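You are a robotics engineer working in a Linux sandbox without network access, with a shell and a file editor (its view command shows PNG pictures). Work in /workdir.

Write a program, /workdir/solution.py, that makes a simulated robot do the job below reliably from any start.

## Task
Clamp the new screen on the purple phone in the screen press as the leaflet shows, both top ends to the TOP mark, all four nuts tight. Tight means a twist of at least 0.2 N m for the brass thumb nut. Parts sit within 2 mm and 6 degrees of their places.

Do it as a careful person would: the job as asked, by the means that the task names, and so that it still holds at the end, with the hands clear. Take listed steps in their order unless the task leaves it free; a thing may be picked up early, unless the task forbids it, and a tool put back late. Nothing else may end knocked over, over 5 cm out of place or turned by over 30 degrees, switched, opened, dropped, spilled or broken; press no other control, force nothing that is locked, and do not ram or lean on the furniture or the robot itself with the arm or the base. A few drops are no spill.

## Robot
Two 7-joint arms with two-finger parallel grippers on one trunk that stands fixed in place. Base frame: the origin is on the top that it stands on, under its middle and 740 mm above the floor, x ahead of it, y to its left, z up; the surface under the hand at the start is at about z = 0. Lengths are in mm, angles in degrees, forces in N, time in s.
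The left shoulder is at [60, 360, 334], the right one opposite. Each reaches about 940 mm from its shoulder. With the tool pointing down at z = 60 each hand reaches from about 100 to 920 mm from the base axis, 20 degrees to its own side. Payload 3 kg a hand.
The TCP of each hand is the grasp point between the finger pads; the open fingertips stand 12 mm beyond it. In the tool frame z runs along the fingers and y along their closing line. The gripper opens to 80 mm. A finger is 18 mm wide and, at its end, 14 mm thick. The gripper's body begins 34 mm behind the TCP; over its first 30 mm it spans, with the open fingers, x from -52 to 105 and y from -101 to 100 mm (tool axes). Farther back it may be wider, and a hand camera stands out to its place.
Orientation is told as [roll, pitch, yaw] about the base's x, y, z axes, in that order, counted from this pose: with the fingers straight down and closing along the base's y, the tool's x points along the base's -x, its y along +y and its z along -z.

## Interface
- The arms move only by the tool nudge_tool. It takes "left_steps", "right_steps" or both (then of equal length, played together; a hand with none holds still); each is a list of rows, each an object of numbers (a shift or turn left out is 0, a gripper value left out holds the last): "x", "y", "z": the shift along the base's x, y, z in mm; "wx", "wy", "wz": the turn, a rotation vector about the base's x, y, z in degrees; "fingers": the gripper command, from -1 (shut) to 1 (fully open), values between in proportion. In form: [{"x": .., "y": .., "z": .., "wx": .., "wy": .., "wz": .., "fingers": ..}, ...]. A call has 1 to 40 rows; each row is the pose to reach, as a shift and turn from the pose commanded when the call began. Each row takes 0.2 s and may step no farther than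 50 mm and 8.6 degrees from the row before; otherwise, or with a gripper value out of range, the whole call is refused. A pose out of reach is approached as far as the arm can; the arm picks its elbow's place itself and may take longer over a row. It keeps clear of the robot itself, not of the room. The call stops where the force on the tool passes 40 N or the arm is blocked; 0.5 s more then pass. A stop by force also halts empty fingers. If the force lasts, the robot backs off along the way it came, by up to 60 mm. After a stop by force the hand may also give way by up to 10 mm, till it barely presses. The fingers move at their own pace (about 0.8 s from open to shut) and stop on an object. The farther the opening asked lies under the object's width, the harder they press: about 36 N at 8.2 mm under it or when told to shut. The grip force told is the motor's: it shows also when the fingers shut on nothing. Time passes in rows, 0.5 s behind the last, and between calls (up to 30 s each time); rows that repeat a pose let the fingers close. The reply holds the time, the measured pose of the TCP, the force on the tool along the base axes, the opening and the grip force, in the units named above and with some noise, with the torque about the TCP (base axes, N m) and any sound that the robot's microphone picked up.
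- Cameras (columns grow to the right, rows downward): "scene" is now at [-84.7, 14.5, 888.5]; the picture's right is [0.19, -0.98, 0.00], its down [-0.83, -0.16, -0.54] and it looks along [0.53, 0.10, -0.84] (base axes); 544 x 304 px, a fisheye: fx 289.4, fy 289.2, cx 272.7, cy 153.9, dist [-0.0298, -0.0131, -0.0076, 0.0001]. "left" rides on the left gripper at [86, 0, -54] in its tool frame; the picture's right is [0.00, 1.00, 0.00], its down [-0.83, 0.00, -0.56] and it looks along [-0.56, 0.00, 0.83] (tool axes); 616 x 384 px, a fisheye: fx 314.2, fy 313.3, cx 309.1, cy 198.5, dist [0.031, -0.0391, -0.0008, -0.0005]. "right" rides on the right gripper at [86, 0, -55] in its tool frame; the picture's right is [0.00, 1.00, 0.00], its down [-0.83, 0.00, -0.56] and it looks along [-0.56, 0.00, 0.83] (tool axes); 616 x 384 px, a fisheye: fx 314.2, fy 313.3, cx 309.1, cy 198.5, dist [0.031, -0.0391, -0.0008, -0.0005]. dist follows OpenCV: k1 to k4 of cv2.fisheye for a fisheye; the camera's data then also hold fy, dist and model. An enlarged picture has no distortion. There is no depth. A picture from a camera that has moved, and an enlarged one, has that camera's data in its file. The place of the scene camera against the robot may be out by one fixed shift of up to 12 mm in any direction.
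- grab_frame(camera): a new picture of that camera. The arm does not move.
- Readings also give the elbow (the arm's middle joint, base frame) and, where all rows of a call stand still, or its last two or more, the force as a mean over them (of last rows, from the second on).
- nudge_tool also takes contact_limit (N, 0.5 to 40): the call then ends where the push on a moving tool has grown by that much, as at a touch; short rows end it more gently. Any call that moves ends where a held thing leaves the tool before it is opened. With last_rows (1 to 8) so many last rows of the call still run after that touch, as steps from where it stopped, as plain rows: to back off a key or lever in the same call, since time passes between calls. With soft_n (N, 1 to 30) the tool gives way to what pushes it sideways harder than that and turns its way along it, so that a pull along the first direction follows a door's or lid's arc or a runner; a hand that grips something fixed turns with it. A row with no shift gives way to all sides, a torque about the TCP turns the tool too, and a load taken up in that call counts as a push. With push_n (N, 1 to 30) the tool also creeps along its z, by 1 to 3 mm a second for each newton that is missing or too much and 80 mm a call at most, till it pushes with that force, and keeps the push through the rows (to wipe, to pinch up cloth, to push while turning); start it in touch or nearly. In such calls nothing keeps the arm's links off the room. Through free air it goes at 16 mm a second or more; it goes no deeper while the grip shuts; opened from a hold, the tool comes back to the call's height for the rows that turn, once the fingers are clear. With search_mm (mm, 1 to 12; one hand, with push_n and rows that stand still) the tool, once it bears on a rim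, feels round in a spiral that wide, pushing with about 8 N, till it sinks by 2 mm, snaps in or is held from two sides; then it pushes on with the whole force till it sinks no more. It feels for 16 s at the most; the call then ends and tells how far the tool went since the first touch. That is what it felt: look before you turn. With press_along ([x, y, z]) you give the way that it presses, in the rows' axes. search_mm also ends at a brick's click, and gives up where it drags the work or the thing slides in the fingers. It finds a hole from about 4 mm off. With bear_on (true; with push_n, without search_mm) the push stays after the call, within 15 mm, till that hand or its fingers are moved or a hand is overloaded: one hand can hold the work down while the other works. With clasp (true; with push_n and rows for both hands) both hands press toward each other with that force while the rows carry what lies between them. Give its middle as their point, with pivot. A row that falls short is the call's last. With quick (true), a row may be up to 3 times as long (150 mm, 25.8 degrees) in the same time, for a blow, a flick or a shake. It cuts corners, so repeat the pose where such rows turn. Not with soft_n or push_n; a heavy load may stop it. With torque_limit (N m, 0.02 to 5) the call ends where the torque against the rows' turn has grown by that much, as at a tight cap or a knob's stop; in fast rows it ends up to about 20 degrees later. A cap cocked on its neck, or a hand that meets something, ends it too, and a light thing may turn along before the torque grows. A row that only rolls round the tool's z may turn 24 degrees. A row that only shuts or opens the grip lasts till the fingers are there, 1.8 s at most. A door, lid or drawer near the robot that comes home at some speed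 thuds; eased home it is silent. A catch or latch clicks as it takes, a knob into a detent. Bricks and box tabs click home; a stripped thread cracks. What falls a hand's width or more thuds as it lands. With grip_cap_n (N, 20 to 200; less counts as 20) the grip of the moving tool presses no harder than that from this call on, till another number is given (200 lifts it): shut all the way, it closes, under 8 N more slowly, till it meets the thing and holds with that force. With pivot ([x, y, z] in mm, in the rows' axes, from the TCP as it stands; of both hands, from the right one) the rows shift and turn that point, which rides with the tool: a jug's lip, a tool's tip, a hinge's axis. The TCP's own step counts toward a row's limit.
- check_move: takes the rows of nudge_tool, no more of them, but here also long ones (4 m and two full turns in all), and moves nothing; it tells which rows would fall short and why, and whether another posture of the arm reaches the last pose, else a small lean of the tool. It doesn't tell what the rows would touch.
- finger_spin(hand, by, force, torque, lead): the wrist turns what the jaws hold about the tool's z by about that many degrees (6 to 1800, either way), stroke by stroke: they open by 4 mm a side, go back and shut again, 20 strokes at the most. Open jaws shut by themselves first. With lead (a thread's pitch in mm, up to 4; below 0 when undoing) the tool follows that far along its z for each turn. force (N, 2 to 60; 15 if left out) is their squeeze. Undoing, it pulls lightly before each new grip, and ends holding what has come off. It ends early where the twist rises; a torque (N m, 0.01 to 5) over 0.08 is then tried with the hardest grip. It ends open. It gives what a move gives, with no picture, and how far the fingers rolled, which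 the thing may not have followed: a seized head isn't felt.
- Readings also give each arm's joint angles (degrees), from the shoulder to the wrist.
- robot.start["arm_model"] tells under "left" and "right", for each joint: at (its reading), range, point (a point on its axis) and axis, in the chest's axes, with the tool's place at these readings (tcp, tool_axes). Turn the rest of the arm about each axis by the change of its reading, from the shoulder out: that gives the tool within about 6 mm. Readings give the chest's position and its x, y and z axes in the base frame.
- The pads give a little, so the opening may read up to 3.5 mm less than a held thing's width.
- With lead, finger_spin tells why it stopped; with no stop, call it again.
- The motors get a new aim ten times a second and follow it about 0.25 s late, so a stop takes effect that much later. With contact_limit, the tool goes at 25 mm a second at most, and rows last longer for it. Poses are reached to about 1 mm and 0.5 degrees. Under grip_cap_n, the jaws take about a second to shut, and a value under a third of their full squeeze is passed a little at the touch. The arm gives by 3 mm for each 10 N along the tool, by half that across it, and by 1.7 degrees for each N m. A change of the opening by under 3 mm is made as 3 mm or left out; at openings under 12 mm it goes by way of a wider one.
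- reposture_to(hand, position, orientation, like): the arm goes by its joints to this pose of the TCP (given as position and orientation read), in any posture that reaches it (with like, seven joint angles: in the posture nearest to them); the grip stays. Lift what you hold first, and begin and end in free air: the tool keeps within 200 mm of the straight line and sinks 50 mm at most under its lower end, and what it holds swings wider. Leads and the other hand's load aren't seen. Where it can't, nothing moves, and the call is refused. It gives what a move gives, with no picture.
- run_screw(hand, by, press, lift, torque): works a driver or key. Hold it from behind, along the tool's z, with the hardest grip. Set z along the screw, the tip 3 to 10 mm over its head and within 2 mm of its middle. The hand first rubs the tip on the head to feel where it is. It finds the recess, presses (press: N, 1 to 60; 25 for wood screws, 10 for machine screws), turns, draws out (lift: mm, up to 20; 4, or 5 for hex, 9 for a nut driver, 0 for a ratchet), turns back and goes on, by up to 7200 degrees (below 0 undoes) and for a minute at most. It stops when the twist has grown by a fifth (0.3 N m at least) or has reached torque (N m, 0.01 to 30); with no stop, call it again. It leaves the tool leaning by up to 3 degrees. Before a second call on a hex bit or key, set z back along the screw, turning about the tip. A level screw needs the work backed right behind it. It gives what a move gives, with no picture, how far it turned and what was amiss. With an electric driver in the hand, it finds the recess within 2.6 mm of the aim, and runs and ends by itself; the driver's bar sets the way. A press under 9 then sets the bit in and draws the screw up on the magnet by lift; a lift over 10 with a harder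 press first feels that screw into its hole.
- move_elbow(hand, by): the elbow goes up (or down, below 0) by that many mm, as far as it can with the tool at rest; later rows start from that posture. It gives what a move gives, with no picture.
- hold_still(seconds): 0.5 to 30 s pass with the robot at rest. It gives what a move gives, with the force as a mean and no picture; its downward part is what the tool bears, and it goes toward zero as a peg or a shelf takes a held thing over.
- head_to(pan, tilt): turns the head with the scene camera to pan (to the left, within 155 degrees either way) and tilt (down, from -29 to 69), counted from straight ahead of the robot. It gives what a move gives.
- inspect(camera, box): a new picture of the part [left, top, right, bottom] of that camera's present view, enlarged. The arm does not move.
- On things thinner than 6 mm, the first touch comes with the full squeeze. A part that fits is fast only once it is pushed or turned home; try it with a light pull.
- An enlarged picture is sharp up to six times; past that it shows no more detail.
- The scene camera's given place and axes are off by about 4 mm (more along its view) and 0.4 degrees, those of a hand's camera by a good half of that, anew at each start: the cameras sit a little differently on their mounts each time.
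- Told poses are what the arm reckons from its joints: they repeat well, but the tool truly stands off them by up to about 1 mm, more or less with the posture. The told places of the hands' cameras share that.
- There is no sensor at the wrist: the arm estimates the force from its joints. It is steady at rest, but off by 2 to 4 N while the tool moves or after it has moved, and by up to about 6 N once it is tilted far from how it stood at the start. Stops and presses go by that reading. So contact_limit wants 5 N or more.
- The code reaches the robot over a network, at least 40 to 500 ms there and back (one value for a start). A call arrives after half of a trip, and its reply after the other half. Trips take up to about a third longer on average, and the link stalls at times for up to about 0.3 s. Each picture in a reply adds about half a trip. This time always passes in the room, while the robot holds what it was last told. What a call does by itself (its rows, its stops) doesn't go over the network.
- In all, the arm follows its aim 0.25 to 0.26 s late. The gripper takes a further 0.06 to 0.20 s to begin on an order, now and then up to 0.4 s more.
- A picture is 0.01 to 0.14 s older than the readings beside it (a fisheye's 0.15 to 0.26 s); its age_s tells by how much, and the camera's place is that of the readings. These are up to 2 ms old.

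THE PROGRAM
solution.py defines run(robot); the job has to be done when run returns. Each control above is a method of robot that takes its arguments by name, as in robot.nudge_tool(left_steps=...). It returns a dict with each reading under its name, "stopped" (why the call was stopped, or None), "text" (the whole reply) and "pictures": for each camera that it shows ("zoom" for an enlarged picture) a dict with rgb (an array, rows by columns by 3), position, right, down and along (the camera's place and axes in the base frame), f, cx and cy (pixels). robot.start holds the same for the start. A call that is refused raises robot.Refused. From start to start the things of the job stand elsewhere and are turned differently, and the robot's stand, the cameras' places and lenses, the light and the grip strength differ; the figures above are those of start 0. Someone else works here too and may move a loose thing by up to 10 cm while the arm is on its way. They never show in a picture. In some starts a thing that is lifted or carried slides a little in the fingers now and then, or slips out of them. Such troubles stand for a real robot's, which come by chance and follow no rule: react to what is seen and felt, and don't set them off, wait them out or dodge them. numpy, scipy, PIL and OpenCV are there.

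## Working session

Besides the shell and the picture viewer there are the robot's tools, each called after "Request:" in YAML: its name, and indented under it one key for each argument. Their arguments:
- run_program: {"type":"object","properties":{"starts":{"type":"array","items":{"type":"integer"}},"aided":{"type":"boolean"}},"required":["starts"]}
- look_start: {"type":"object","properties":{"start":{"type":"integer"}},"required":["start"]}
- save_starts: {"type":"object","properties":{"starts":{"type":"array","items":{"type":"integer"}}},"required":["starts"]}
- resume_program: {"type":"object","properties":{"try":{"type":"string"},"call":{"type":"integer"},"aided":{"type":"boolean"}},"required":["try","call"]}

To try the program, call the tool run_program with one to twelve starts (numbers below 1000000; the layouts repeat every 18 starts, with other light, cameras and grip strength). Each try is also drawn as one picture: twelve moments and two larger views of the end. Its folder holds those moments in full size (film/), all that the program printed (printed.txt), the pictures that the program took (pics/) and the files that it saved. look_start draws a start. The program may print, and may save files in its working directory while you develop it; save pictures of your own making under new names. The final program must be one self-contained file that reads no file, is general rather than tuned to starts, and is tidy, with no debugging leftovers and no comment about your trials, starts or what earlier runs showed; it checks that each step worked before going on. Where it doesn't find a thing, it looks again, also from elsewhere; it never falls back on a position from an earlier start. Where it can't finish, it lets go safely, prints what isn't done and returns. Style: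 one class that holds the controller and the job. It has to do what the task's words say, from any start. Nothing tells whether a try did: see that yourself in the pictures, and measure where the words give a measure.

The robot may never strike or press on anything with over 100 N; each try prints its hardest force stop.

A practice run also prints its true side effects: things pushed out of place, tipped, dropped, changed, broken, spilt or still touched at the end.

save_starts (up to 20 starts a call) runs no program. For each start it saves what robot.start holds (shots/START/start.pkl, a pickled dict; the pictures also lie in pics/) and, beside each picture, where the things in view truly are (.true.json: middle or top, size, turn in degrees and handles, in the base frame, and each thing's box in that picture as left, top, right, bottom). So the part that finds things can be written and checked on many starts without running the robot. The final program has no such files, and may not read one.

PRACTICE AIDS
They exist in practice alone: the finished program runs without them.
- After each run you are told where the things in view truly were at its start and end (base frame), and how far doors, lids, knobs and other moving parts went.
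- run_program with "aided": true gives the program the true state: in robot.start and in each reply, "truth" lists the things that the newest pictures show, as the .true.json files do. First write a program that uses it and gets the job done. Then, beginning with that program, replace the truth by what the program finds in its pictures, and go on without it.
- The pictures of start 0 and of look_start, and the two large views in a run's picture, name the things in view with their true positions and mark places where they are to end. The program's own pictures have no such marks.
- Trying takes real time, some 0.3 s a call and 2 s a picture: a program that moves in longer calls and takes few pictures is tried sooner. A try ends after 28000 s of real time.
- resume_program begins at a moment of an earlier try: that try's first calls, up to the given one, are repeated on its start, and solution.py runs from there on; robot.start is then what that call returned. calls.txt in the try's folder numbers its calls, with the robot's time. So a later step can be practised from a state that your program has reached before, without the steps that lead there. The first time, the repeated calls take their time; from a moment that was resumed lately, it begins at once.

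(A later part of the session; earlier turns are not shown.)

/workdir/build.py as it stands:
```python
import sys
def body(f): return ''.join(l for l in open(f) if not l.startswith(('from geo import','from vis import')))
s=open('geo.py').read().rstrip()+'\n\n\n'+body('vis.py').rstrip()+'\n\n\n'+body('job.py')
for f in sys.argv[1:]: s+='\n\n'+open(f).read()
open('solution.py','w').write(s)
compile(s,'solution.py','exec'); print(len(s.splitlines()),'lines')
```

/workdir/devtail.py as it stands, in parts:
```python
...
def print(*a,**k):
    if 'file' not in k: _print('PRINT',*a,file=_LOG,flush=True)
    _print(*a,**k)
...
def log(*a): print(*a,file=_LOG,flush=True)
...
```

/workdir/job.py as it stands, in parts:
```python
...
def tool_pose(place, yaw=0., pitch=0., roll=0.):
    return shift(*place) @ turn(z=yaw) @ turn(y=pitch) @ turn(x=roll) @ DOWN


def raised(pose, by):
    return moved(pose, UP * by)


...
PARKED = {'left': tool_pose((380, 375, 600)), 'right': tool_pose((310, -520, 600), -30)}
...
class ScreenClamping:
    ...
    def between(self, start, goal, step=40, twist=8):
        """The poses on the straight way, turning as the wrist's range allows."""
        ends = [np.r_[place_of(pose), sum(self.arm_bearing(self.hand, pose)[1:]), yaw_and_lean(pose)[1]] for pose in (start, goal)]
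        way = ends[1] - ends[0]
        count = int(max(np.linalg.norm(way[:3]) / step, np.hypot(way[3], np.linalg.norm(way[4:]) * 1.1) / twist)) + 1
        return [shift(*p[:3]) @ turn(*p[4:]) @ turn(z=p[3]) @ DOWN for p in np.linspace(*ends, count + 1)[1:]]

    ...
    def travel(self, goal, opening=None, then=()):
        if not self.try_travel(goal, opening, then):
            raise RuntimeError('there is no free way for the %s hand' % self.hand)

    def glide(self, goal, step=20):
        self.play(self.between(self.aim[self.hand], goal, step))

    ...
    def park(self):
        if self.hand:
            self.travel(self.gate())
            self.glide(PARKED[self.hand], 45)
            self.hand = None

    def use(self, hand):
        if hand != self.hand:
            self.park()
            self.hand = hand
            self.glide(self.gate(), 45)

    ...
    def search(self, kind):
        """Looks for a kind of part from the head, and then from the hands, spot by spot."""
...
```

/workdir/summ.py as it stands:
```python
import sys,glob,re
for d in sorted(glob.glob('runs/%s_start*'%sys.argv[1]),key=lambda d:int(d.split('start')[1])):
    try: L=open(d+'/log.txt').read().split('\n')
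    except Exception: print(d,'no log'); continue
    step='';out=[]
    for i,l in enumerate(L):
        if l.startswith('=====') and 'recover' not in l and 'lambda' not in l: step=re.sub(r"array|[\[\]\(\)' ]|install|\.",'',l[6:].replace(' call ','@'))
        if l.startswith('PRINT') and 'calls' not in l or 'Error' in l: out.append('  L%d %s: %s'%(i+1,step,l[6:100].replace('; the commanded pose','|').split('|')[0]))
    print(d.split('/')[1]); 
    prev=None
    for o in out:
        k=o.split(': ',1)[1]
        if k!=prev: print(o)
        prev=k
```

Request:
run_program:
  starts: [1,2,3,9,11,13,15,16]
  aided: true

```text
start 1: the program ran to its end; ended at 226 s after 66 calls; force stops 0; side effects: sp phone is still touched; picture: runs/018_start1/film.png
truly, at the start (base frame, mm): purple phone body middle [223.0, 170.0, 14.0], turned -88.0 degrees; replacement screen middle [308.0, 170.0, 11.0], turned -92.0 degrees; yellow pressure pad middle [424.0, 240.0, 8.0], turned -146.0 degrees; red clamp bar middle [220.0, -206.0, 8.0], turned -104.0 degrees; red clamp bar middle [253.0, -270.0, 8.0], turned -88.0 degrees; white stop sleeve middle [427.0, -1.0, 14.0], turned 175.0 degrees; thick washer middle [218.0, -330.0, 12.0], turned -90.0 degrees; white stop sleeve middle [428.0, -180.0, 14.0], turned -32.0 degrees; thick washer middle [218.0, -375.0, 12.0], turned -90.0 degrees; white stop sleeve middle [365.0, -71.0, 14.0], turned 89.0 degrees; thick washer middle [278.0, -330.0, 12.0], turned -90.0 degrees; white stop sleeve middle [444.0, 26.0, 14.0], turned 1.0 degrees; thick washer middle [278.0, -375.0, 12.0], turned -90.0 degrees; brass thumb nut middle [441.0, -257.0, 11.0], turned 58.0 degrees; brass thumb nut middle [377.0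, -152.0, 11.0], turned 72.0 degrees; brass thumb nut middle [349.0, -307.0, 11.0], turned 10.0 degrees
truly, at the end (base frame, mm): purple phone body middle [311.0, -521.0, 585.0], turned 150.0 degrees; replacement screen middle [308.0, 170.0, 11.0], turned -92.0 degrees; yellow pressure pad middle [424.0, 240.0, 8.0], turned -146.0 degrees; red clamp bar middle [220.0, -206.0, 8.0], turned -104.0 degrees; red clamp bar middle [253.0, -270.0, 8.0], turned -88.0 degrees; white stop sleeve middle [427.0, -1.0, 14.0], turned 175.0 degrees; thick washer middle [218.0, -330.0, 12.0], turned -90.0 degrees; white stop sleeve middle [428.0, -180.0, 14.0], turned -32.0 degrees; thick washer middle [218.0, -375.0, 12.0], turned -90.0 degrees; white stop sleeve middle [365.0, -71.0, 14.0], turned 89.0 degrees; thick washer middle [278.0, -330.0, 12.0], turned -90.0 degrees; white stop sleeve middle [444.0, 26.0, 14.0], turned 1.0 degrees; thick washer middle [278.0, -375.0, 12.0], turned -90.0 degrees; brass thumb nut middle [441.0, -257.0, 11.0], turned 58.0 degrees; brass thumb nut middle [377.0, -152.0, 11.0], turned 72.0 degrees; brass thumb nut middle [349.0, -307.0, 11.0], turned 10.0 degrees
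the phone does not go down to its seat
there is no place to set the phone down
there is no place to set the phone down
there is no place to set the phone down
there is no place to set the phone down
there is no place to set the phone down
there is no place to set the phone down
there is no place to set the phone down
there is no place to set the phone down
there is no place to set the phone down
there is no place to set the phone down
there is no place to set the phone down
there is no place to set the phone down
there is no place to set the phone down
there is no place to set the phone down
there is no place to set the phone down
Not done: put a phone in place; put a screen in place; put a pad in place; put a sleeve in place; put a sleeve in place; put a sleeve in place; put a sleeve in place; put a bar in place; put a bar in place; put a washer in place; put a washer in place; put a washer in place; put a washer in place; put a nut in place; put a nut in place; put a nut in place; put a nut in place; check that a nut is tight; check that a nut is tight; check that a nut is tight; check that a nut is tight
calls {'calls': 66, 'pics': 13} cpu 127 real 460

start 2: the program ran to its end; ended at 133 s after 80 calls; force stops 0; side effects: none; picture: runs/018_start2/film.png
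truly, at the start (base frame, mm): purple phone body middle [223.0, 270.0, 14.0], turned -88.0 degrees; replacement screen middle [308.0, 270.0, 11.0], turned -92.0 degrees; yellow pressure pad middle [423.0, 330.0, 8.0], turned 86.0 degrees; red clamp bar middle [253.0, -115.0, 8.0], turned -90.0 degrees; red clamp bar middle [134.0, -183.0, 7.0], turned -64.0 degrees; white stop sleeve middle [390.0, 23.0, 14.0], turned 180.0 degrees; thick washer middle [218.0, -230.0, 12.0], turned -90.0 degrees; white stop sleeve middle [442.0, 154.0, 14.0], turned 49.0 degrees; thick washer middle [218.0, -275.0, 12.0], turned -90.0 degrees; white stop sleeve middle [382.0, 78.0, 14.0], turned 132.0 degrees; thick washer middle [278.0, -230.0, 12.0], turned -90.0 degrees; white stop sleeve middle [468.0, 251.0, 7.0], turned -82.0 degrees; thick washer middle [278.0, -275.0, 12.0], turned -90.0 degrees; brass thumb nut middle [366.0, -103.0, 11.0], turned 48.0 degrees; brass thumb nut middle [440.0, -78.0, 11.0], turned -89.0 degrees; brass thumb nut middle [330.0, -269.0, 11.0], turned 160.0 degrees
truly, at the end (base frame, mm): purple phone body middle [223.0, 270.0, 14.0], turned -88.0 degrees; replacement screen middle [308.0, 270.0, 11.0], turned -92.0 degrees; yellow pressure pad middle [423.0, 330.0, 8.0], turned 86.0 degrees; red clamp bar middle [253.0, -115.0, 8.0], turned -90.0 degrees; red clamp bar middle [134.0, -183.0, 7.0], turned -64.0 degrees; white stop sleeve middle [390.0, 23.0, 14.0], turned 180.0 degrees; thick washer middle [218.0, -230.0, 12.0], turned -90.0 degrees; white stop sleeve middle [442.0, 154.0, 14.0], turned 49.0 degrees; thick washer middle [218.0, -275.0, 12.0], turned -90.0 degrees; white stop sleeve middle [382.0, 78.0, 14.0], turned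 132.0 degrees; thick washer middle [278.0, -230.0, 12.0], turned -90.0 degrees; white stop sleeve middle [468.0, 251.0, 7.0], turned -82.0 degrees; thick washer middle [278.0, -275.0, 12.0], turned -90.0 degrees; brass thumb nut middle [366.0, -103.0, 11.0], turned 48.0 degrees; brass thumb nut middle [440.0, -78.0, 11.0], turned -89.0 degrees; brass thumb nut middle [330.0, -269.0, 11.0], turned 160.0 degrees
there is no free way for the right hand
there is no free way for the right hand
there is no free way for the right hand
there is no free way for the right hand
there is no free way for the right hand
there is no way to take the phone
there is no free way for the right hand
there is no way to take the phone
Not done: put a phone in place; put a screen in place; put a pad in place; put a sleeve in place; put a sleeve in place; put a sleeve in place; put a sleeve in place; put a bar in place; put a bar in place; put a washer in place; put a washer in place; put a washer in place; put a washer in place; put a nut in place; put a nut in place; put a nut in place; put a nut in place; check that a nut is tight; check that a nut is tight; check that a nut is tight; check that a nut is tight
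calls {'calls': 80, 'pics': 15} cpu 64 real 247

start 3: the program ran to its end; ended at 94 s after 88 calls; force stops 0; side effects: none; picture: runs/018_start3/film.png
truly, at the start (base frame, mm): purple phone body middle [223.0, 270.0, 14.0], turned -88.0 degrees; replacement screen middle [308.0, 270.0, 11.0], turned -92.0 degrees; yellow pressure pad middle [404.0, 318.0, 8.0], turned 85.0 degrees; red clamp bar middle [253.0, -115.0, 8.0], turned -90.0 degrees; red clamp bar middle [77.0, -115.0, 5.0], turned 139.0 degrees; white stop sleeve middle [442.0, -15.0, 14.0], turned 105.0 degrees; thick washer middle [218.0, -230.0, 12.0], turned -90.0 degrees; white stop sleeve middle [436.0, 114.0, 14.0], turned -169.0 degrees; thick washer middle [218.0, -275.0, 12.0], turned -90.0 degrees; white stop sleeve middle [279.0, -183.0, 14.0], turned 173.0 degrees; thick washer middle [278.0, -230.0, 12.0], turned -90.0 degrees; white stop sleeve middle [434.0, 22.0, 14.0], turned 82.0 degrees; thick washer middle [278.0, -275.0, 12.0], turned -90.0 degrees; brass thumb nut middle [352.0, 165.0, 11.0], turned 171.0 degrees; brass thumb nut middle [403.0, -151.0, 11.0], turned 74.0 degrees; brass thumb nut middle [422.0, -265.0, 11.0], turned 148.0 degrees
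truly, at the end (base frame, mm): purple phone body middle [223.0, 270.0, 14.0], turned -88.0 degrees; replacement screen middle [308.0, 270.0, 11.0], turned -92.0 degrees; yellow pressure pad middle [404.0, 318.0, 8.0], turned 85.0 degrees; red clamp bar middle [253.0, -115.0, 8.0], turned -90.0 degrees; red clamp bar middle [77.0, -115.0, 5.0], turned 139.0 degrees; white stop sleeve middle [442.0, -15.0, 14.0], turned 105.0 degrees; thick washer middle [218.0, -230.0, 12.0], turned -90.0 degrees; white stop sleeve middle [436.0, 114.0, 14.0], turned -169.0 degrees; thick washer middle [218.0, -275.0, 12.0], turned -90.0 degrees; white stop sleeve middle [279.0, -183.0, 14.0], turned 173.0 degrees; thick washer middle [278.0, -230.0, 12.0], turned -90.0 degrees; white stop sleeve middle [434.0, 22.0, 14.0], turned 82.0 degrees; thick washer middle [278.0, -275.0, 12.0], turned -90.0 degrees; brass thumb nut middle [352.0, 165.0, 11.0], turned 171.0 degrees; brass thumb nut middle [403.0, -151.0, 11.0], turned 74.0 degrees; brass thumb nut middle [422.0, -265.0, 11.0], turned 148.0 degrees
there is no free way for the right hand
there is no free way for the right hand
there is no free way for the right hand
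there is no free way for the right hand
there is no free way for the right hand
there is no free way for the right hand
there is no free way for the right hand
there is no free way for the right hand
Not done: put a phone in place; put a screen in place; put a pad in place; put a sleeve in place; put a sleeve in place; put a sleeve in place; put a sleeve in place; put a bar in place; put a bar in place; put a washer in place; put a washer in place; put a washer in place; put a washer in place; put a nut in place; put a nut in place; put a nut in place; put a nut in place; check that a nut is tight; check that a nut is tight; check that a nut is tight; check that a nut is tight
calls {'calls': 88, 'pics': 15} cpu 31 real 186

start 9: the program ran to its end; ended at 517 s after 444 calls; force stops 0; side effects: none; picture: runs/018_start9/film.png
truly, at the start (base frame, mm): purple phone body middle [273.0, 170.0, 14.0], turned -88.0 degrees; replacement screen middle [358.0, 170.0, 11.0], turned -92.0 degrees; yellow pressure pad middle [475.0, 257.0, 8.0], turned -162.0 degrees; red clamp bar middle [303.0, -215.0, 8.0], turned -90.0 degrees; red clamp bar middle [232.0, -273.0, 8.0], turned -86.0 degrees; white stop sleeve middle [496.0, -156.0, 14.0], turned 95.0 degrees; thick washer middle [268.0, -330.0, 12.0], turned -90.0 degrees; white stop sleeve middle [489.0, -217.0, 14.0], turned -55.0 degrees; thick washer middle [268.0, -375.0, 12.0], turned -90.0 degrees; white stop sleeve middle [474.0, 48.0, 14.0], turned 52.0 degrees; thick washer middle [328.0, -330.0, 12.0], turned -90.0 degrees; white stop sleeve middle [396.0, 80.0, 14.0], turned 99.0 degrees; thick washer middle [328.0, -375.0, 12.0], turned -90.0 degrees; brass thumb nut middle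 [436.0, -118.0, 11.0], turned 133.0 degrees; brass thumb nut middle [370.0, -265.0, 11.0], turned 89.0 degrees; brass thumb nut middle [507.0, -408.0, 8.0], turned 106.0 degrees
truly, at the end (base frame, mm): purple phone body middle [313.0, -64.0, 21.0], turned -90.0 degrees; replacement screen middle [313.0, -64.0, 26.0], turned -90.0 degrees; yellow pressure pad middle [314.0, -64.0, 32.0], turned -90.0 degrees; red clamp bar middle [313.0, -103.0, 42.0], turned -90.0 degrees; red clamp bar middle [313.0, -27.0, 42.0], turned -90.0 degrees; white stop sleeve middle [261.0, -27.0, 26.0], turned -72.0 degrees; thick washer middle [366.0, -103.0, 49.0], turned -98.0 degrees; white stop sleeve middle [261.0, -103.0, 26.0], turned -46.0 degrees; thick washer middle [268.0, -375.0, 12.0], turned -90.0 degrees; white stop sleeve middle [365.0, -26.0, 26.0], turned 61.0 degrees; thick washer middle [328.0, -330.0, 12.0], turned -90.0 degrees; white stop sleeve middle [365.0, -103.0, 26.0], turned 75.0 degrees; thick washer middle [328.0, -375.0, 12.0], turned -90.0 degrees; brass thumb nut middle [436.0, -118.0, 11.0], turned 133.0 degrees; brass thumb nut middle [370.0, -265.0, 11.0], turned 89.0 degrees; brass thumb nut middle [507.0, -408.0, 8.0], turned 106.0 degrees
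there is no free way for the left hand
there is no free way for the left hand
there is no free way for the left hand
there is no free way for the left hand
there is no free way for the left hand
there is no free way for the left hand
there is no free way for the left hand
there is no free way for the left hand
a move was stopped in row 14 (left hand): the arm was blocked (forearm on something outside); the commanded pose is now the measured one
a move was stopped in row 2 (left hand): the arm was blocked (forearm on something outside); the commanded pose is now the measured one
a move was stopped in row 2 (left hand): the arm was blocked (forearm on something outside); the commanded pose is now the measured one
a move was stopped in row 2 (left hand): the arm was blocked (forearm on something outside); the commanded pose is now the measured one
a move was stopped in row 2 (left hand): the arm was blocked (forearm on something outside); the commanded pose is now the measured one
a move was stopped in row 2 (left hand): the arm was blocked (forearm on something outside); the commanded pose is now the measured one
a move was stopped in row 2 (left hand): the arm was blocked (forearm on something outside); the commanded pose is now the measured one
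a move was stopped in row 3 (left hand): the arm was blocked (forearm on something outside); the commanded pose is now the measured one
Not done: put a washer in place; put a washer in place; put a washer in place; put a nut in place; put a nut in place; put a nut in place; put a nut in place; check that a nut is tight; check that a nut is tight; check that a nut is tight; check that a nut is tight
calls {'calls': 444, 'pics': 66} cpu 78 real 854

start 11: the program ran to its end; ended at 105 s after 88 calls; force stops 0; side effects: none; picture: runs/018_start11/film.png
truly, at the start (base frame, mm): purple phone body middle [223.0, 270.0, 14.0], turned -88.0 degrees; replacement screen middle [308.0, 270.0, 11.0], turned -92.0 degrees; yellow pressure pad middle [393.0, 270.0, 8.0], turned -87.0 degrees; red clamp bar middle [139.0, -49.0, 13.0], turned -1.0 degrees; red clamp bar middle [165.0, -191.0, 8.0], turned -10.0 degrees; white stop sleeve middle [363.0, -60.0, 14.0], turned -103.0 degrees; white stop sleeve middle [430.0, 182.0, 14.0], turned -150.0 degrees; white stop sleeve middle [413.0, -102.0, 14.0], turned 11.0 degrees; thick washer middle [278.0, -230.0, 12.0], turned -90.0 degrees; white stop sleeve middle [347.0, -112.0, 14.0], turned -71.0 degrees; thick washer middle [278.0, -275.0, 12.0], turned -90.0 degrees; brass thumb nut middle [415.0, 115.0, 11.0], turned 16.0 degrees; brass thumb nut middle [426.0, 29.0, 11.0], turned 94.0 degrees; brass thumb nut middle [339.0, -246.0, 11.0], turned -64.0 degrees; brass thumb nut middle [455.0, -252.0, 8.0], turned -59.0 degrees; screen press leaflet middle [561.0, 48.0, 133.0], turned -90.0 degrees
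truly, at the end (base frame, mm): purple phone body middle [223.0, 270.0, 14.0], turned -88.0 degrees; replacement screen middle [308.0, 270.0, 11.0], turned -92.0 degrees; yellow pressure pad middle [393.0, 270.0, 8.0], turned -87.0 degrees; red clamp bar middle [139.0, -49.0, 13.0], turned -1.0 degrees; red clamp bar middle [165.0, -191.0, 8.0], turned -10.0 degrees; white stop sleeve middle [363.0, -60.0, 14.0], turned -103.0 degrees; thick washer middle [218.0, -230.0, 12.0], turned -90.0 degrees; white stop sleeve middle [430.0, 182.0, 14.0], turned -150.0 degrees; thick washer middle [218.0, -275.0, 12.0], turned -90.0 degrees; white stop sleeve middle [413.0, -102.0, 14.0], turned 11.0 degrees; thick washer middle [278.0, -230.0, 12.0], turned -90.0 degrees; white stop sleeve middle [347.0, -112.0, 14.0], turned -71.0 degrees; thick washer middle [278.0, -275.0, 12.0], turned -90.0 degrees; brass thumb nut middle [415.0, 115.0, 11.0], turned 16.0 degrees; brass thumb nut middle [426.0, 29.0, 11.0], turned 94.0 degrees; brass thumb nut middle [339.0, -246.0, 11.0], turned -64.0 degrees
there is no free way for the right hand
there is no free way for the right hand
there is no free way for the right hand
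there is no free way for the right hand
there is no free way for the right hand
there is no free way for the right hand
there is no free way for the right hand
there is no free way for the right hand
Not done: put a phone in place; put a screen in place; put a pad in place; put a sleeve in place; put a sleeve in place; put a sleeve in place; put a sleeve in place; put a bar in place; put a bar in place; put a washer in place; put a washer in place; put a washer in place; put a washer in place; put a nut in place; put a nut in place; put a nut in place; put a nut in place; check that a nut is tight; check that a nut is tight; check that a nut is tight; check that a nut is tight
calls {'calls': 88, 'pics': 15} cpu 34 real 212

start 13: the program ran to its end; ended at 418 s after 194 calls; force stops 0; side effects: none; picture: runs/018_start13/film.png
truly, at the start (base frame, mm): purple phone body middle [273.0, 220.0, 14.0], turned -88.0 degrees; replacement screen middle [358.0, 220.0, 11.0], turned -92.0 degrees; yellow pressure pad middle [460.0, 223.0, 8.0], turned 92.0 degrees; red clamp bar middle [173.0, -94.0, 5.0], turned 26.0 degrees; red clamp bar middle [298.0, -180.0, 8.0], turned -129.0 degrees; white stop sleeve middle [495.0, -141.0, 14.0], turned -89.0 degrees; thick washer middle [268.0, -280.0, 12.0], turned -90.0 degrees; white stop sleeve middle [350.0, 115.0, 14.0], turned -67.0 degrees; thick washer middle [268.0, -325.0, 12.0], turned -90.0 degrees; white stop sleeve middle [514.0, -18.0, 7.0], turned -89.0 degrees; thick washer middle [328.0, -280.0, 12.0], turned -90.0 degrees; white stop sleeve middle [443.0, -61.0, 14.0], turned -111.0 degrees; thick washer middle [328.0, -325.0, 12.0], turned -90.0 degrees; brass thumb nut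 middle [419.0, 5.0, 11.0], turned -154.0 degrees; brass thumb nut middle [428.0, -217.0, 11.0], turned -90.0 degrees; brass thumb nut middle [485.0, -266.0, 11.0], turned 109.0 degrees
truly, at the end (base frame, mm): purple phone body middle [313.0, -15.0, 21.0], turned -90.0 degrees; replacement screen middle [313.0, -15.0, 26.0], turned -90.0 degrees; yellow pressure pad middle [313.0, -15.0, 32.0], turned 90.0 degrees; red clamp bar middle [173.0, -94.0, 5.0], turned 26.0 degrees; red clamp bar middle [298.0, -180.0, 8.0], turned -129.0 degrees; white stop sleeve middle [260.0, -53.0, 26.0], turned -85.0 degrees; thick washer middle [268.0, -280.0, 12.0], turned -90.0 degrees; white stop sleeve middle [261.0, 23.0, 26.0], turned -32.0 degrees; thick washer middle [268.0, -325.0, 12.0], turned -90.0 degrees; white stop sleeve middle [514.0, -18.0, 7.0], turned -89.0 degrees; thick washer middle [328.0, -280.0, 12.0], turned -90.0 degrees; white stop sleeve middle [365.0, -52.0, 26.0], turned 139.0 degrees; thick washer middle [328.0, -325.0, 12.0], turned -90.0 degrees; brass thumb nut middle [419.0, 5.0, 11.0], turned -154.0 degrees; brass thumb nut middle [428.0, -217.0, 11.0], turned -90.0 degrees; brass thumb nut middle [485.0, -266.0, 11.0], turned 109.0 degrees
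a move was stopped in row 11 (right hand): the held thing left the tool; the commanded pose is now the measured one
there is no way to take the sleeve
there is no way to take the sleeve
there is no way to take the sleeve
there is no way to take the sleeve
there is no way to take the sleeve
there is no way to take the sleeve
there is no way to take the sleeve
there is no way to take the sleeve
Not done: put a sleeve in place; put a bar in place; put a bar in place; put a washer in place; put a washer in place; put a washer in place; put a washer in place; put a nut in place; put a nut in place; put a nut in place; put a nut in place; check that a nut is tight; check that a nut is tight; check that a nut is tight; check that a nut is tight
calls {'calls': 194, 'pics': 46} cpu 137 real 702

start 15: the program ran to its end; ended at 231 s after 69 calls; force stops 0; side effects: sp phone is still touched; picture: runs/018_start15/film.png
truly, at the start (base frame, mm): purple phone body middle [273.0, 220.0, 14.0], turned -88.0 degrees; replacement screen middle [358.0, 220.0, 11.0], turned -92.0 degrees; yellow pressure pad middle [468.0, 310.0, 8.0], turned -90.0 degrees; red clamp bar middle [303.0, -165.0, 8.0], turned -90.0 degrees; red clamp bar middle [212.0, -10.0, 7.0], turned -6.0 degrees; white stop sleeve middle [464.0, -179.0, 14.0], turned -172.0 degrees; thick washer middle [268.0, -280.0, 12.0], turned -90.0 degrees; white stop sleeve middle [469.0, -146.0, 14.0], turned -27.0 degrees; thick washer middle [268.0, -325.0, 12.0], turned -90.0 degrees; white stop sleeve middle [334.0, 113.0, 14.0], turned 61.0 degrees; thick washer middle [328.0, -280.0, 12.0], turned -90.0 degrees; white stop sleeve middle [433.0, 182.0, 14.0], turned 164.0 degrees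; thick washer middle [328.0, -325.0, 12.0], turned -90.0 degrees; brass thumb nut middle [479.0, -105.0, 11.0], turned 9.0 degrees; brass thumb nut middle [398.0, -215.0, 11.0], turned 101.0 degrees; brass thumb nut middle [491.0, -304.0, 11.0], turned 103.0 degrees
truly, at the end (base frame, mm): purple phone body middle [310.0, -520.0, 589.0], turned 150.0 degrees; replacement screen middle [358.0, 220.0, 11.0], turned -92.0 degrees; yellow pressure pad middle [468.0, 310.0, 8.0], turned -90.0 degrees; red clamp bar middle [303.0, -165.0, 8.0], turned -90.0 degrees; red clamp bar middle [212.0, -10.0, 7.0], turned -6.0 degrees; white stop sleeve middle [464.0, -179.0, 14.0], turned -172.0 degrees; thick washer middle [268.0, -280.0, 12.0], turned -90.0 degrees; white stop sleeve middle [469.0, -146.0, 14.0], turned -27.0 degrees; thick washer middle [268.0, -325.0, 12.0], turned -90.0 degrees; white stop sleeve middle [334.0, 113.0, 14.0], turned 61.0 degrees; thick washer middle [328.0, -280.0, 12.0], turned -90.0 degrees; white stop sleeve middle [433.0, 182.0, 14.0], turned 164.0 degrees; thick washer middle [328.0, -325.0, 12.0], turned -90.0 degrees; brass thumb nut middle [479.0, -105.0, 11.0], turned 9.0 degrees; brass thumb nut middle [398.0, -215.0, 11.0], turned 101.0 degrees; brass thumb nut middle [491.0, -304.0, 11.0], turned 103.0 degrees
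there is no way to take the phone
the phone does not go down to its seat
there is no place to set the phone down
there is no place to set the phone down
there is no place to set the phone down
there is no place to set the phone down
there is no place to set the phone down
there is no place to set the phone down
there is no place to set the phone down
there is no place to set the phone down
there is no place to set the phone down
there is no place to set the phone down
there is no place to set the phone down
there is no place to set the phone down
there is no place to set the phone down
there is no place to set the phone down
Not done: put a phone in place; put a screen in place; put a pad in place; put a sleeve in place; put a sleeve in place; put a sleeve in place; put a sleeve in place; put a bar in place; put a bar in place; put a washer in place; put a washer in place; put a washer in place; put a washer in place; put a nut in place; put a nut in place; put a nut in place; put a nut in place; check that a nut is tight; check that a nut is tight; check that a nut is tight; check that a nut is tight
calls {'calls': 69, 'pics': 14} cpu 140 real 443

start 16: the program ran to its end; ended at 1369 s after 488 calls; force stops 0; side effects: none; picture: runs/018_start16/film.png
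truly, at the start (base frame, mm): purple phone body middle [273.0, 270.0, 14.0], turned -88.0 degrees; replacement screen middle [358.0, 270.0, 11.0], turned -92.0 degrees; yellow pressure pad middle [443.0, 270.0, 8.0], turned -87.0 degrees; red clamp bar middle [254.0, -118.0, 8.0], turned 88.0 degrees; red clamp bar middle [303.0, -170.0, 8.0], turned -88.0 degrees; white stop sleeve middle [480.0, -60.0, 14.0], turned -132.0 degrees; thick washer middle [268.0, -230.0, 12.0], turned -90.0 degrees; white stop sleeve middle [410.0, -143.0, 14.0], turned 124.0 degrees; thick washer middle [268.0, -275.0, 12.0], turned -90.0 degrees; white stop sleeve middle [413.0, -46.0, 14.0], turned 79.0 degrees; thick washer middle [328.0, -230.0, 12.0], turned -90.0 degrees; white stop sleeve middle [424.0, 172.0, 14.0], turned 174.0 degrees; thick washer middle [328.0, -275.0, 12.0], turned -90.0 degrees; brass thumb nut middle [479.0, -183.0, 11.0], turned 114.0 degrees; brass thumb nut middle [371.0, -116.0, 11.0], turned -69.0 degrees; brass thumb nut middle [430.0, -314.0, 10.0], turned -78.0 degrees
truly, at the end (base frame, mm): purple phone body middle [308.0, 34.0, 21.0], turned -91.0 degrees; replacement screen middle [307.0, 33.0, 26.0], turned -91.0 degrees; yellow pressure pad middle [307.0, 34.0, 32.0], turned -91.0 degrees; red clamp bar middle [308.0, 72.0, 42.0], turned 89.0 degrees; red clamp bar middle [308.0, -4.0, 42.0], turned -91.0 degrees; white stop sleeve middle [256.0, 72.0, 26.0], turned 17.0 degrees; thick washer middle [256.0, 72.0, 49.0], turned -133.0 degrees; white stop sleeve middle [255.0, -3.0, 26.0], turned -167.0 degrees; thick washer middle [358.0, -5.0, 49.0], turned -106.0 degrees; white stop sleeve middle [359.0, -5.0, 26.0], turned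 72.0 degrees; thick washer middle [256.0, -3.0, 49.0], turned -96.0 degrees; white stop sleeve middle [360.0, 70.0, 26.0], turned 159.0 degrees; thick washer middle [361.0, 71.0, 49.0], turned -76.0 degrees; brass thumb nut middle [255.0, -4.0, 58.0], turned 123.0 degrees; brass thumb nut middle [256.0, 72.0, 58.0], turned -82.0 degrees; brass thumb nut middle [272.0, -127.0, 15.0], turned -2.0 degrees
a move was stopped in row 3 (right hand): the held thing left the tool; the commanded pose is now the measured one
a move was stopped in row 17 (right hand): the held thing left the tool; the commanded pose is now the measured one
the nut is not where it was
a move was stopped in row 4 (right hand): the held thing left the tool; the commanded pose is now the measured one
there is no way to take the nut
the arm fell short
the arm fell short
the arm fell short
the arm fell short
the arm fell short
the arm fell short
the arm fell short
the arm fell short
the arm fell short
the arm fell short
the arm fell short
the arm fell short
Not done: put a nut in place; check that a nut is tight; check that a nut is tight; check that a nut is tight; check that a nut is tight
calls {'calls': 488, 'pics': 101} cpu 132 real 2136
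```

```bash
cd /workdir
awk '/===== install/{c++} c==1' runs/018_start1/log.txt | grep -v inspect | cut -c1-190 | sed -n '1,28p'; echo; grep -m2 "out of reach" runs/018_start3/log.txt | cut -c1-330; grep -m2 "PLAN" runs/018_start3/log.txt | cut -c1-200
```

```text
===== install ['phone', array([0., 0.])] call 21
PLAN 0.0s phone [222.27 169.21  14.  ] right cost 0.93 pick [222.27 169.21  23.8 ] yaw 91.8 lean [0. 0.] put [262.85 -65.33  30.3 ] yaw 90.1 lean [0. 0.]
   #23 t48 nudge_tool r  p[222.2, 169.5, 134.2] o[0.0, 0.1, 89.9] F[0.9, -0.4, -0.1] w80.0 g0 el[146, -201, 606] q7=-9 q4=126
STOCK 1.7s 
     phone [222.85 169.34  14.  ] yaw -87.9 tilt 0.0 0.99 TRUE [223.0, 170.0, 14.0] yaw -88.0 tilt 0 
     screen [307.84 169.9   11.  ] yaw -91.9 tilt 0.0 0.90 TRUE [308.0, 170.0, 11.0] yaw -92.0 tilt 0
PLAN 0.0s phone [222.85 169.34  14.  ] right cost 0.70 pick [222.85 169.34  23.8 ] yaw 92.1 lean [0. 0.] put [262.85 -65.33  30.3 ] yaw 90.1 lean [0. 0.]
   #26 t52 nudge_tool r  p[222.9, 168.9, 49.4] o[-0.1, 0.1, 91.8] F[0.8, -0.5, 0.4] w71.0 g0 el[172, -158, 565] q7=-6 q4=125
  fit sight_again phone 0.82 d[ 0.02  0.24 -0.51] r[-0.16 -0.01  0.02]
  fit sight_again phone 0.78 d[-0.    0.08  0.01] r[ 0.06  0.01 -0.03]
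   #28 t56 nudge_tool r {'contact_limit': 8} p[223.0, 168.8, 24.1] o[-0.1, 0.1, 91.8] F[1.4, 0.0, 1.2] w71.0 g0 el[177, -145, 550] q7=-5 q4=124
FELT d[ 0.14 -0.54  0.3 ] r[-0.1  -0.1  -0.31]
   #29 t58 nudge_tool r {'grip_cap_n': 200} p[222.9, 168.9, 24.2] o[0.0, 0.1, 91.9] F[1.6, -0.5, 2.3] w63.2 g32 el[178, -145, 550] q7=-5 q4=124
   #30 t60 nudge_tool r  p[223.2, 168.6, 59.2] o[0.0, 0.1, 91.9] F[3.2, -0.8, -1.8] w63.2 g32 el[170, -163, 570] q7=-7 q4=125
   #32 t64 nudge_tool r  p[263.0, -66.2, 54.4] o[-0.1, 0.0, 90.0] F[0.8, -1.0, -0.3] w63.2 g32 el[155, -261, 630] q7=-23 q4=162
  fit sight_in_hand phone 0.73 d[ 0.75  0.09 -0.54] r[ 0.01 -0.06 -0.4 ]
INHAND phone d[0.   0.08 0.03] r[ 0.01 -0.06 -0.4 ] now [  0.46   0.1  -10.17] yaw 179.8 tilt 0.2
  fit sight_press press 0.81 d[-0.14  0.4   0.12] r[-0.02  0.02 -0.03]
PRESS d[-0.14  0.4   0.12] r[-0.02  0.02 -0.03]
   #34 t66 nudge_tool r  p[263.2, -65.4, 46.8] o[-0.1, 0.0, 90.0] F[1.3, 1.6, -1.1] w63.2 g32 el[162, -254, 626] q7=-21 q4=161
   #35 t69 nudge_tool r {'contact_limit': 8} p[263.1, -65.8, 33.6] o[0.0, 0.2, 90.1] F[1.0, -1.6, 0.1] w63.2 g32 el[171, -241, 617] q7=-19 q4=160 STOP stopped in row 11 (right hand): F chang
FELT d[ 0.29 -0.44  4.3 ] r[-0.02 -0.01 -0.16]
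   #36 t71 nudge_tool r  p[262.7, -64.9, 54.7] o[0.0, 0.2, 90.1] F[0.2, -1.0, -1.7] w63.2 g32 el[156, -261, 630] q7=-22 q4=162
  fit sight_in_hand phone 0.70 d[ 0.24  0.16 -0.53] r[ 0.09 -2.22 -0.16]
INHAND phone d[ 0.    0.16 -0.34] r[ 0.09 -2.22 -0.16] now [  0.46   0.26 -10.52] yaw 179.6 tilt 2.4
  fit sight_press press 0.82 d[-0.14  0.2   0.32] r[ 0.03  0.02 -0.01]
PRESS d[-0.14  0.2   0.32] r[ 0.03  0.02 -0.01]
   #38 t73 nudge_tool r  p[263.4, -64.8, 47.5] o[0.0, 2.3, 90.4] F[2.6, 0.0, -1.4] w63.2 g32 el[160, -254, 626] q7=-19 q4=160

   #25 out of reach [224.47 269.    49.3 ] yaw 91.7 lean [0. 0.] right hand would fall short: row 1, 2, 3 (row 1: the arm would meet the robot's body; short by 20.0 mm and 0.0 degrees; no clear posture reaches the last pose from here; it does with the tool turned by [0.0, 15.0, 0.0] degrees about the base axes)
   #26 out of reach [224.47 269.    49.3 ] yaw 91.7 lean [0. 0.] right hand would fall short: row 2, 3, 4 (row 2: the arm would meet the robot's body; short by 19.0 mm and 0.0 degrees; no clear posture reaches the last pose from here; it does with the tool turned by [0.0, 15.0, 0.0] degrees about the base axes)
PLAN 0.0s phone [225.39 270.69  14.  ] right cost 0.70 pick [225.39 270.69  23.8 ] yaw 91.6 lean [0. 0.] put [263.89  35.02  30.3 ] yaw 89.7 lean [ 0. -0.]
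PLAN 0.0s phone [224.47 269.    14.  ] right cost 0.60 pick [224.47 269.    23.8 ] yaw 91.7 lean [0. 0.] put [263.89  35.02  30.3 ] yaw 89.7 lean [ 0. -0.]
```

```bash
cd /workdir && for s in 1 15; do awk '/===== install/{c++} c==1' runs/018_start$s/log.txt | grep "INHAND\|FELT\|PRESS" | cut -c1-62 | tr '\n' '|'; echo; done; grep -B6 "no way to take the phone" runs/018_start15/log.txt | cut -c1-150| head -8; echo; python summ.py 018 | grep -A4 "start9\|start16" | head -14; L=runs/018_start9/log.txt; grep "out of reach" $L | sed -n '1p;$p' | cut -c1-330; grep -B3 -m1 "forearm" $L | cut -c1-220
```

```text
FELT d[ 0.14 -0.54  0.3 ] r[-0.1  -0.1  -0.31]|INHAND phone d[0.   0.08 0.03] r[ 0.01 -0.06 -0.4 ] now [  0.4|PRESS d[-0.14  0.4   0.12] r[-0.02  0.02 -0.03]|FELT d[ 0.29 -0.44  4.3 ] r[-0.02 -0.01 -0.16]|INHAND phone d[ 0.    0.16 -0.34] r[ 0.09 -2.22 -0.16] now [  |PRESS d[-0.14  0.2   0.32] r[ 0.03  0.02 -0.01]|FELT d[ 0.24 -0.24  9.95] r[ 0.06  0.08 -0.03]|INHAND phone d[ 0.    0.1  -0.19] r[-0.03 -0.54  0.27] now [  |PRESS d[-0.27  0.14 -0.02] r[-0.    0.04  0.01]|FELT d[0.27 0.1  9.8 ] r[ 0.33 -0.06  0.12]|INHAND phone d[ 0.   -0.49  0.25] r[ 0.01 -1.16  0.06] now [  |PRESS d[0.01 0.45 0.22] r[0.01 0.   0.  ]|FELT d[-0.01 -0.5   7.81] r[ 0.48 -0.1   0.1 ]|
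FELT d[-0.18  0.34 -0.6 ] r[ 0.1   0.   -0.11]|INHAND phone d[-0.    0.45 -0.29] r[ 0.02 -0.21 -0.22] now [ -|PRESS d[0.02 0.4  0.25] r[-0.05  0.06 -0.04]|FELT d[-0.05 -0.69  5.37] r[-0.04  0.05  0.02]|INHAND phone d[-0.   -0.25  0.29] r[ 0.02 -3.81  0.02] now [ -|PRESS d[0.5  0.29 0.21] r[-0.07  0.06 -0.05]|FELT d[ 0.42  0.45 10.87] r[-0.01  0.08  0.04]|INHAND phone d[-0.    0.01 -0.1 ] r[-0.01 -1.21  0.03] now [ -|PRESS d[0.21 0.36 0.13] r[-0.05  0.08 -0.01]|FELT d[ 0.19 -0.45  8.78] r[ 0.58 -0.05  0.04]|INHAND phone d[-0.    0.24 -0.35] r[ 0.01 -3.07  0.07] now [ -|PRESS d[0.08 0.21 0.09] r[-0.07  0.04 -0.03]|FELT d[ 0.59 -0.89  6.27] r[ 0.37  0.02 -0.08]|
   #24 inspect {'camera': 'right', 'box': [164, 9, 455, 301]}
STOCK 2.7s 
     phone [271.78 219.43  14.  ] yaw -88.2 tilt 0.0 1.00 TRUE [273.0, 220.0, 14.0] yaw -88.0 tilt 0 
     screen [292.68 220.61  11.  ] yaw -92.4 tilt 0.0 0.91 TRUE [358.0, 220.0, 11.0] yaw -92.0 tilt 0
PLAN 0.0s phone [271.78 219.43  14.  ] None
PLAN 0.1s phone [271.78 219.43  14.  ] None
PRINT there is no way to take the phone

018_start9
  L469 washer,-38,-52@263: there is no free way for the left hand
  L682 washer,-38,-52@263: a move was stopped in row 14 (left hand): the arm was blocked (forearm on something outside); 
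  L687 washer,-38,-52@263: a move was stopped in row 2 (left hand): the arm was blocked (forearm on something outside); t
  L713 washer,-38,-52@263: a move was stopped in row 3 (left hand): the arm was blocked (forearm on something outside); t
--
018_start16
  L337 bar,-38,0@179: a move was stopped in row 3 (right hand): the held thing left the tool
  L698 nut,-38,52@398: a move was stopped in row 17 (right hand): the held thing left the tool
  L734 nut,-38,52@398: the nut is not where it was
  L751 nut,-38,52@398: a move was stopped in row 4 (right hand): the held thing left the tool
   #211 out of reach [ 231.37 -274.26  128.  ] yaw -180.0 lean [-0.  0.] left hand would fall short: row 5 (row 5: the arm would meet the other arm; short by 6.0 mm and 0.0 degrees; no clear posture reaches the last pose from here; it does with the tool turned by [-15.0, 0.0, 0.0] degrees about the base axes)
   #430 out of reach [ 266.84 -375.92   49.3 ] yaw 167.6 lean [0. 0.] left hand would fall short: row 19, 20 (row 19: the arm would meet the other arm; short by 25.0 mm and 0.0 degrees; no clear posture reaches the last pose from here; it does with the tool turned by [-15.0, 3.0, 0.0] degrees about the base axes)
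===== recover call 430
   #431 t500 nudge_tool l  p[258.6, -344.4, 124.9] o[19.7, 0.1, -165.0] F[1.7, -1.8, 0.0] w79.5 g0 el[289, 160, 454] q7=-53 q4=94
===== <lambda> [] call 431
   #433 t505 nudge_tool l  p[399.2, 25.3, 178.5] o[14.8, -7.7, -138.5] F[2.8, -1.0, -0.1] w79.5 g0 el[237, 444, 596] q7=-59 q4=147 STOP stopped in row 14 (left hand): the arm was blocked (forearm on something outside); t
```

```bash
cd /workdir
cat > t20.py <<'EOF'
import sys,re,glob,numpy as np
rows=[]
for f in glob.glob('runs/01[5-8]_start*/log.txt'):
  for l in open(f):
    m=re.search(r'#(\d+) t\d+ (\w+) ([lr]) .*?p\[(.*?)\] o\[(.*?)\].*el\[(.*?)\] q7=(-?\d+)',l)
    if not m: continue
    p=eval(m[4]); o=eval(m[5]); e=np.array(eval(m[6])); q=int(m[7]); s=1 if m[3]=='l' else -1
    if p[2]>200: continue
    b=np.degrees(np.arctan2(p[1]-360*s,p[0]-60)); tw=(o[2]-(b-45*s)+180)%360-180
    side=(e[:2]-(60,360*s))@np.array([-np.sin(np.radians(b)),np.cos(np.radians(b))])*s
    rows.append((s,tw*s,side,np.hypot(p[0]-60,p[1]-360*s),e[1]*s,q))
r=np.array(rows)
for s in(1,-1):
    print('hand',s,' twist: outward offset of elbow (min,med,max) n')
    for lo in range(-120,120,30):
        x=r[(r[:,0]==s)&(r[:,1]>=lo)&(r[:,1]<lo+30)]
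        if len(x): print('  ',lo,np.percentile(x[:,2],[0,50,100]).round(),len(x),'r',x[:,3].min().round(),x[:,3].max().round(),'max y',x[:,4].max())
EOF
python t20.py; grep " l " runs/018_start9/log.txt | grep "el\[" | sed -n '28,46p' | sed 's/{.*}//; s/F\[.*el/el/; s/nudge_tool//' | cut -c1-110
```

```text
hand 1  twist: outward offset of elbow (min,med,max) n
   -120 [ 84. 148. 193.] 24 r 417.0 753.0 max y 421.0
   -90 [ -5. 139. 257.] 136 r 347.0 735.0 max y 456.0
   -60 [ 19. 144. 185.] 40 r 453.0 757.0 max y 455.0
   -30 [87. 87. 87.] 1 r 693.0 693.0 max y 146.0
   0 [-149. -126.  162.] 29 r 412.0 612.0 max y 310.0
   30 [ 24.  67. 111.] 2 r 496.0 498.0 max y 356.0
   60 [ -7.  78. 116.] 14 r 411.0 676.0 max y 345.0
   90 [-184.   84.  130.] 14 r 512.0 689.0 max y 289.0
hand -1  twist: outward offset of elbow (min,med,max) n
   -120 [-156.   28.  125.] 22 r 284.0 743.0 max y 463.0
   -90 [-226.   54.  152.] 114 r 297.0 750.0 max y 374.0
   -60 [-215.   66.  102.] 38 r 305.0 750.0 max y 367.0
   -30 [-258. -156.   43.] 24 r 376.0 478.0 max y 310.0
   0 [-202.   42.   82.] 306 r 310.0 738.0 max y 359.0
   30 [-262.   64.  101.] 55 r 394.0 657.0 max y 342.0
   60 [-239.   24.   93.] 136 r 281.0 747.0 max y 368.0
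   90 [-227.   31.   69.] 122 r 326.0 651.0 max y 333.0
   #238 t375  l  p[312.4, -26.2, 50.9] o[-0.1, 0.6, 179.9] el[237, 260, 590] q7=-93 q4=141
   #239 t378  l  p[311.7, -26.0, 94.4] o[-0.1, 0.6, 179.9] el[206, 280, 615] q7=-101 q4=144
   #241 t379  l  p[312.6, -28.0, 157.2] o[-0.1, 0.1, 179.9] el[141, 293, 643] q7=-116 q4=144
   #244 t386  l  p[267.5, -330.6, 106.1] o[0.1, 0.1, 180.0] el[278, 134, 422] q7=-80 q4=80
   #247 t390  l  p[267.8, -331.7, 49.6] o[0.1, 0.0, -176.4] el[278, 124, 392] q7=-76 q4=78
   #249 t394  l  p[267.6, -331.7, 21.6] o[0.1, 0.0, -175.9] el[276, 119, 377] q7=-75 q4=76
   #250 t395  l  p[267.5, -331.7, 21.5] o[0.1, 0.0, -175.9] el[276, 119, 377] q7=-75 q4=76
   #251 t397  l  p[267.1, -331.6, 59.1] o[0.1, 0.0, -175.9] el[279, 126, 395] q7=-75 q4=78
   #253 t400  l  p[364.5, -103.8, 83.3] o[0.3, 0.1, -179.8] el[341, 318, 495] q7=-83 q4=121
   #256 t402  l  p[365.5, -102.8, 74.8] o[-0.4, 4.8, -179.8] el[335, 307, 502] q7=-78 q4=122
   #257 t404  l  p[365.8, -102.8, 69.9] o[-0.4, 4.8, -179.8] el[336, 305, 499] q7=-78 q4=121 STOP stopped in r
   #258 t408  l  p[364.8, -102.6, 60.1] o[-0.6, 4.1, -179.8] eld from two sides; the comm
   #259 t409  l  p[364.8, -102.6, 60.0] o[-0.6, 4.1, -179.8] el[339, 302, 493] q7=-78 q4=121
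   #260 t411  l  p[362.5, -102.8, 94.8] o[-0.6, 4.1, -179.8] el[328, 311, 514] q7=-80 q4=122
   #262 t413  l  p[364.4, -103.7, 133.2] o[0.0, -0.2, 179.7] el[324, 329, 523] q7=-86 q4=122
   #277 t420  l  p[267.8, -344.1, 100.7] o[20.0, 0.1, -180.0] el[307, 166, 422] q7=-72 q4=92
   #283 t424  l  p[267.7, -343.6, 124.9] o[20.0, 0.1, -180.0] el[306, 171, 435] q7=-72 q4=93
   #297 t430  l  p[267.2, -343.4, 100.9] o[20.0, 0.1, -180.0] el[306, 166, 424] q7=-72 q4=92
   #303 t434  l  p[267.5, -343.2, 124.8] o[20.0, 0.1, -180.0] el[308, 172, 433] q7=-72 q4=93
```

```bash
cd /workdir && cat > exp.py <<'EOF'
import re
def job(j):
    def probe(pose):
        w=j.between(j.aim[j.hand],raised(pose,100))+j.between(raised(pose,100),pose,25)
        t=j.robot.check_move(**j.rows(w))
        k=j.hand+' hand would fall short'
        if k not in t: return ' ok'
        m=re.search(r'short by ([\d.]+) mm',t[k]); c='B' if 'body' in t[k] else 'A' if 'other arm' in t[k] else 'R'
        return '%s%2.0f'%(c,float(m[1]))
    for j.hand in ('right','left'): j.park()
    for nm,R in (('b0',tool_pose((370,-360,660))),('b+15',tool_pose((350,-285,680),15)),('b-15',tool_pose((350,-440,660),-15))):
        j.hand='right'; j.glide(R,45); j.hand=None
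        j.use('left'); j.travel(tool_pose((330,-150,130),0))
        for xy in ((218,-330),(218,-375),(278,-375),(227,-389),(134,-183),(170,-260)):
            log('P',nm,xy,[probe(tool_pose((*xy,21),yaw,0,roll)) for yaw,roll in ((0,0),(-45,0),(-90,0),(-135,0),(180,0),(0,-6),(180,6))])
        j.park()
    PARKED['right']=tool_pose((370,-360,660))
    for nm,L in (('b0',tool_pose((370,370,620))),('b-15',tool_pose((350,285,680),-15))):
        j.hand='left'; j.glide(L,45); j.hand=None
        j.use('right'); j.travel(tool_pose((330,150,130),90))
        for xy in ((223,270),(223,250),(223,230),(273,270),(223,170),(150,200)):
            log('P',nm,xy,[probe(tool_pose((*xy,23),yaw,pitch,roll)) for yaw,pitch,roll in ((92,0,0),(92,15,0),(92,-15,0),(92,0,5),(92,0,-5),(-88+25,0,0),(45,0,0),(0,0,0))])
        j.park()
EOF
python build.py devtail.py exp.py
```

```text
1566 lines
```

Request:
run_program:
  starts: [1]

```text
start 1: the program ran to its end; ended at 143 s after 263 calls; force stops 0; side effects: none; picture: runs/019_start1/film.png
truly, at the start (base frame, mm): purple phone body middle [223.0, 170.0, 14.0], turned -88.0 degrees; replacement screen middle [308.0, 170.0, 11.0], turned -92.0 degrees; yellow pressure pad middle [424.0, 240.0, 8.0], turned -146.0 degrees; red clamp bar middle [220.0, -206.0, 8.0], turned -104.0 degrees; red clamp bar middle [253.0, -270.0, 8.0], turned -88.0 degrees; white stop sleeve middle [427.0, -1.0, 14.0], turned 175.0 degrees; thick washer middle [218.0, -330.0, 12.0], turned -90.0 degrees; white stop sleeve middle [428.0, -180.0, 14.0], turned -32.0 degrees; thick washer middle [218.0, -375.0, 12.0], turned -90.0 degrees; white stop sleeve middle [365.0, -71.0, 14.0], turned 89.0 degrees; thick washer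 middle [278.0, -330.0, 12.0], turned -90.0 degrees; white stop sleeve middle [444.0, 26.0, 14.0], turned 1.0 degrees; thick washer middle [278.0, -375.0, 12.0], turned -90.0 degrees; brass thumb nut middle [441.0, -257.0, 11.0], turned 58.0 degrees; brass thumb nut middle [377.0, -152.0, 11.0], turned 72.0 degrees; brass thumb nut middle [349.0, -307.0, 11.0], turned 10.0 degrees
truly, at the end (base frame, mm): purple phone body middle [223.0, 170.0, 14.0], turned -88.0 degrees; replacement screen middle [308.0, 170.0, 11.0], turned -92.0 degrees; yellow pressure pad middle [424.0, 240.0, 8.0], turned -146.0 degrees; red clamp bar middle [220.0, -206.0, 8.0], turned -104.0 degrees; red clamp bar middle [253.0, -270.0, 8.0], turned -88.0 degrees; white stop sleeve middle [427.0, -1.0, 14.0], turned 175.0 degrees; thick washer middle [218.0, -330.0, 12.0], turned -90.0 degrees; white stop sleeve middle [428.0, -180.0, 14.0], turned -32.0 degrees; thick washer middle [218.0, -375.0, 12.0], turned -90.0 degrees; white stop sleeve middle [365.0, -71.0, 14.0], turned 89.0 degrees; thick washer middle [278.0, -330.0, 12.0], turned -90.0 degrees; white stop sleeve middle [444.0, 26.0, 14.0], turned 1.0 degrees; thick washer middle [278.0, -375.0, 12.0], turned -90.0 degrees; brass thumb nut middle [441.0, -257.0, 11.0], turned 58.0 degrees; brass thumb nut middle [377.0, -152.0, 11.0], turned 72.0 degrees; brass thumb nut middle [349.0, -307.0, 11.0], turned 10.0 degrees
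calls {'calls': 41, 'pics': 0} cpu 2 real 159
```

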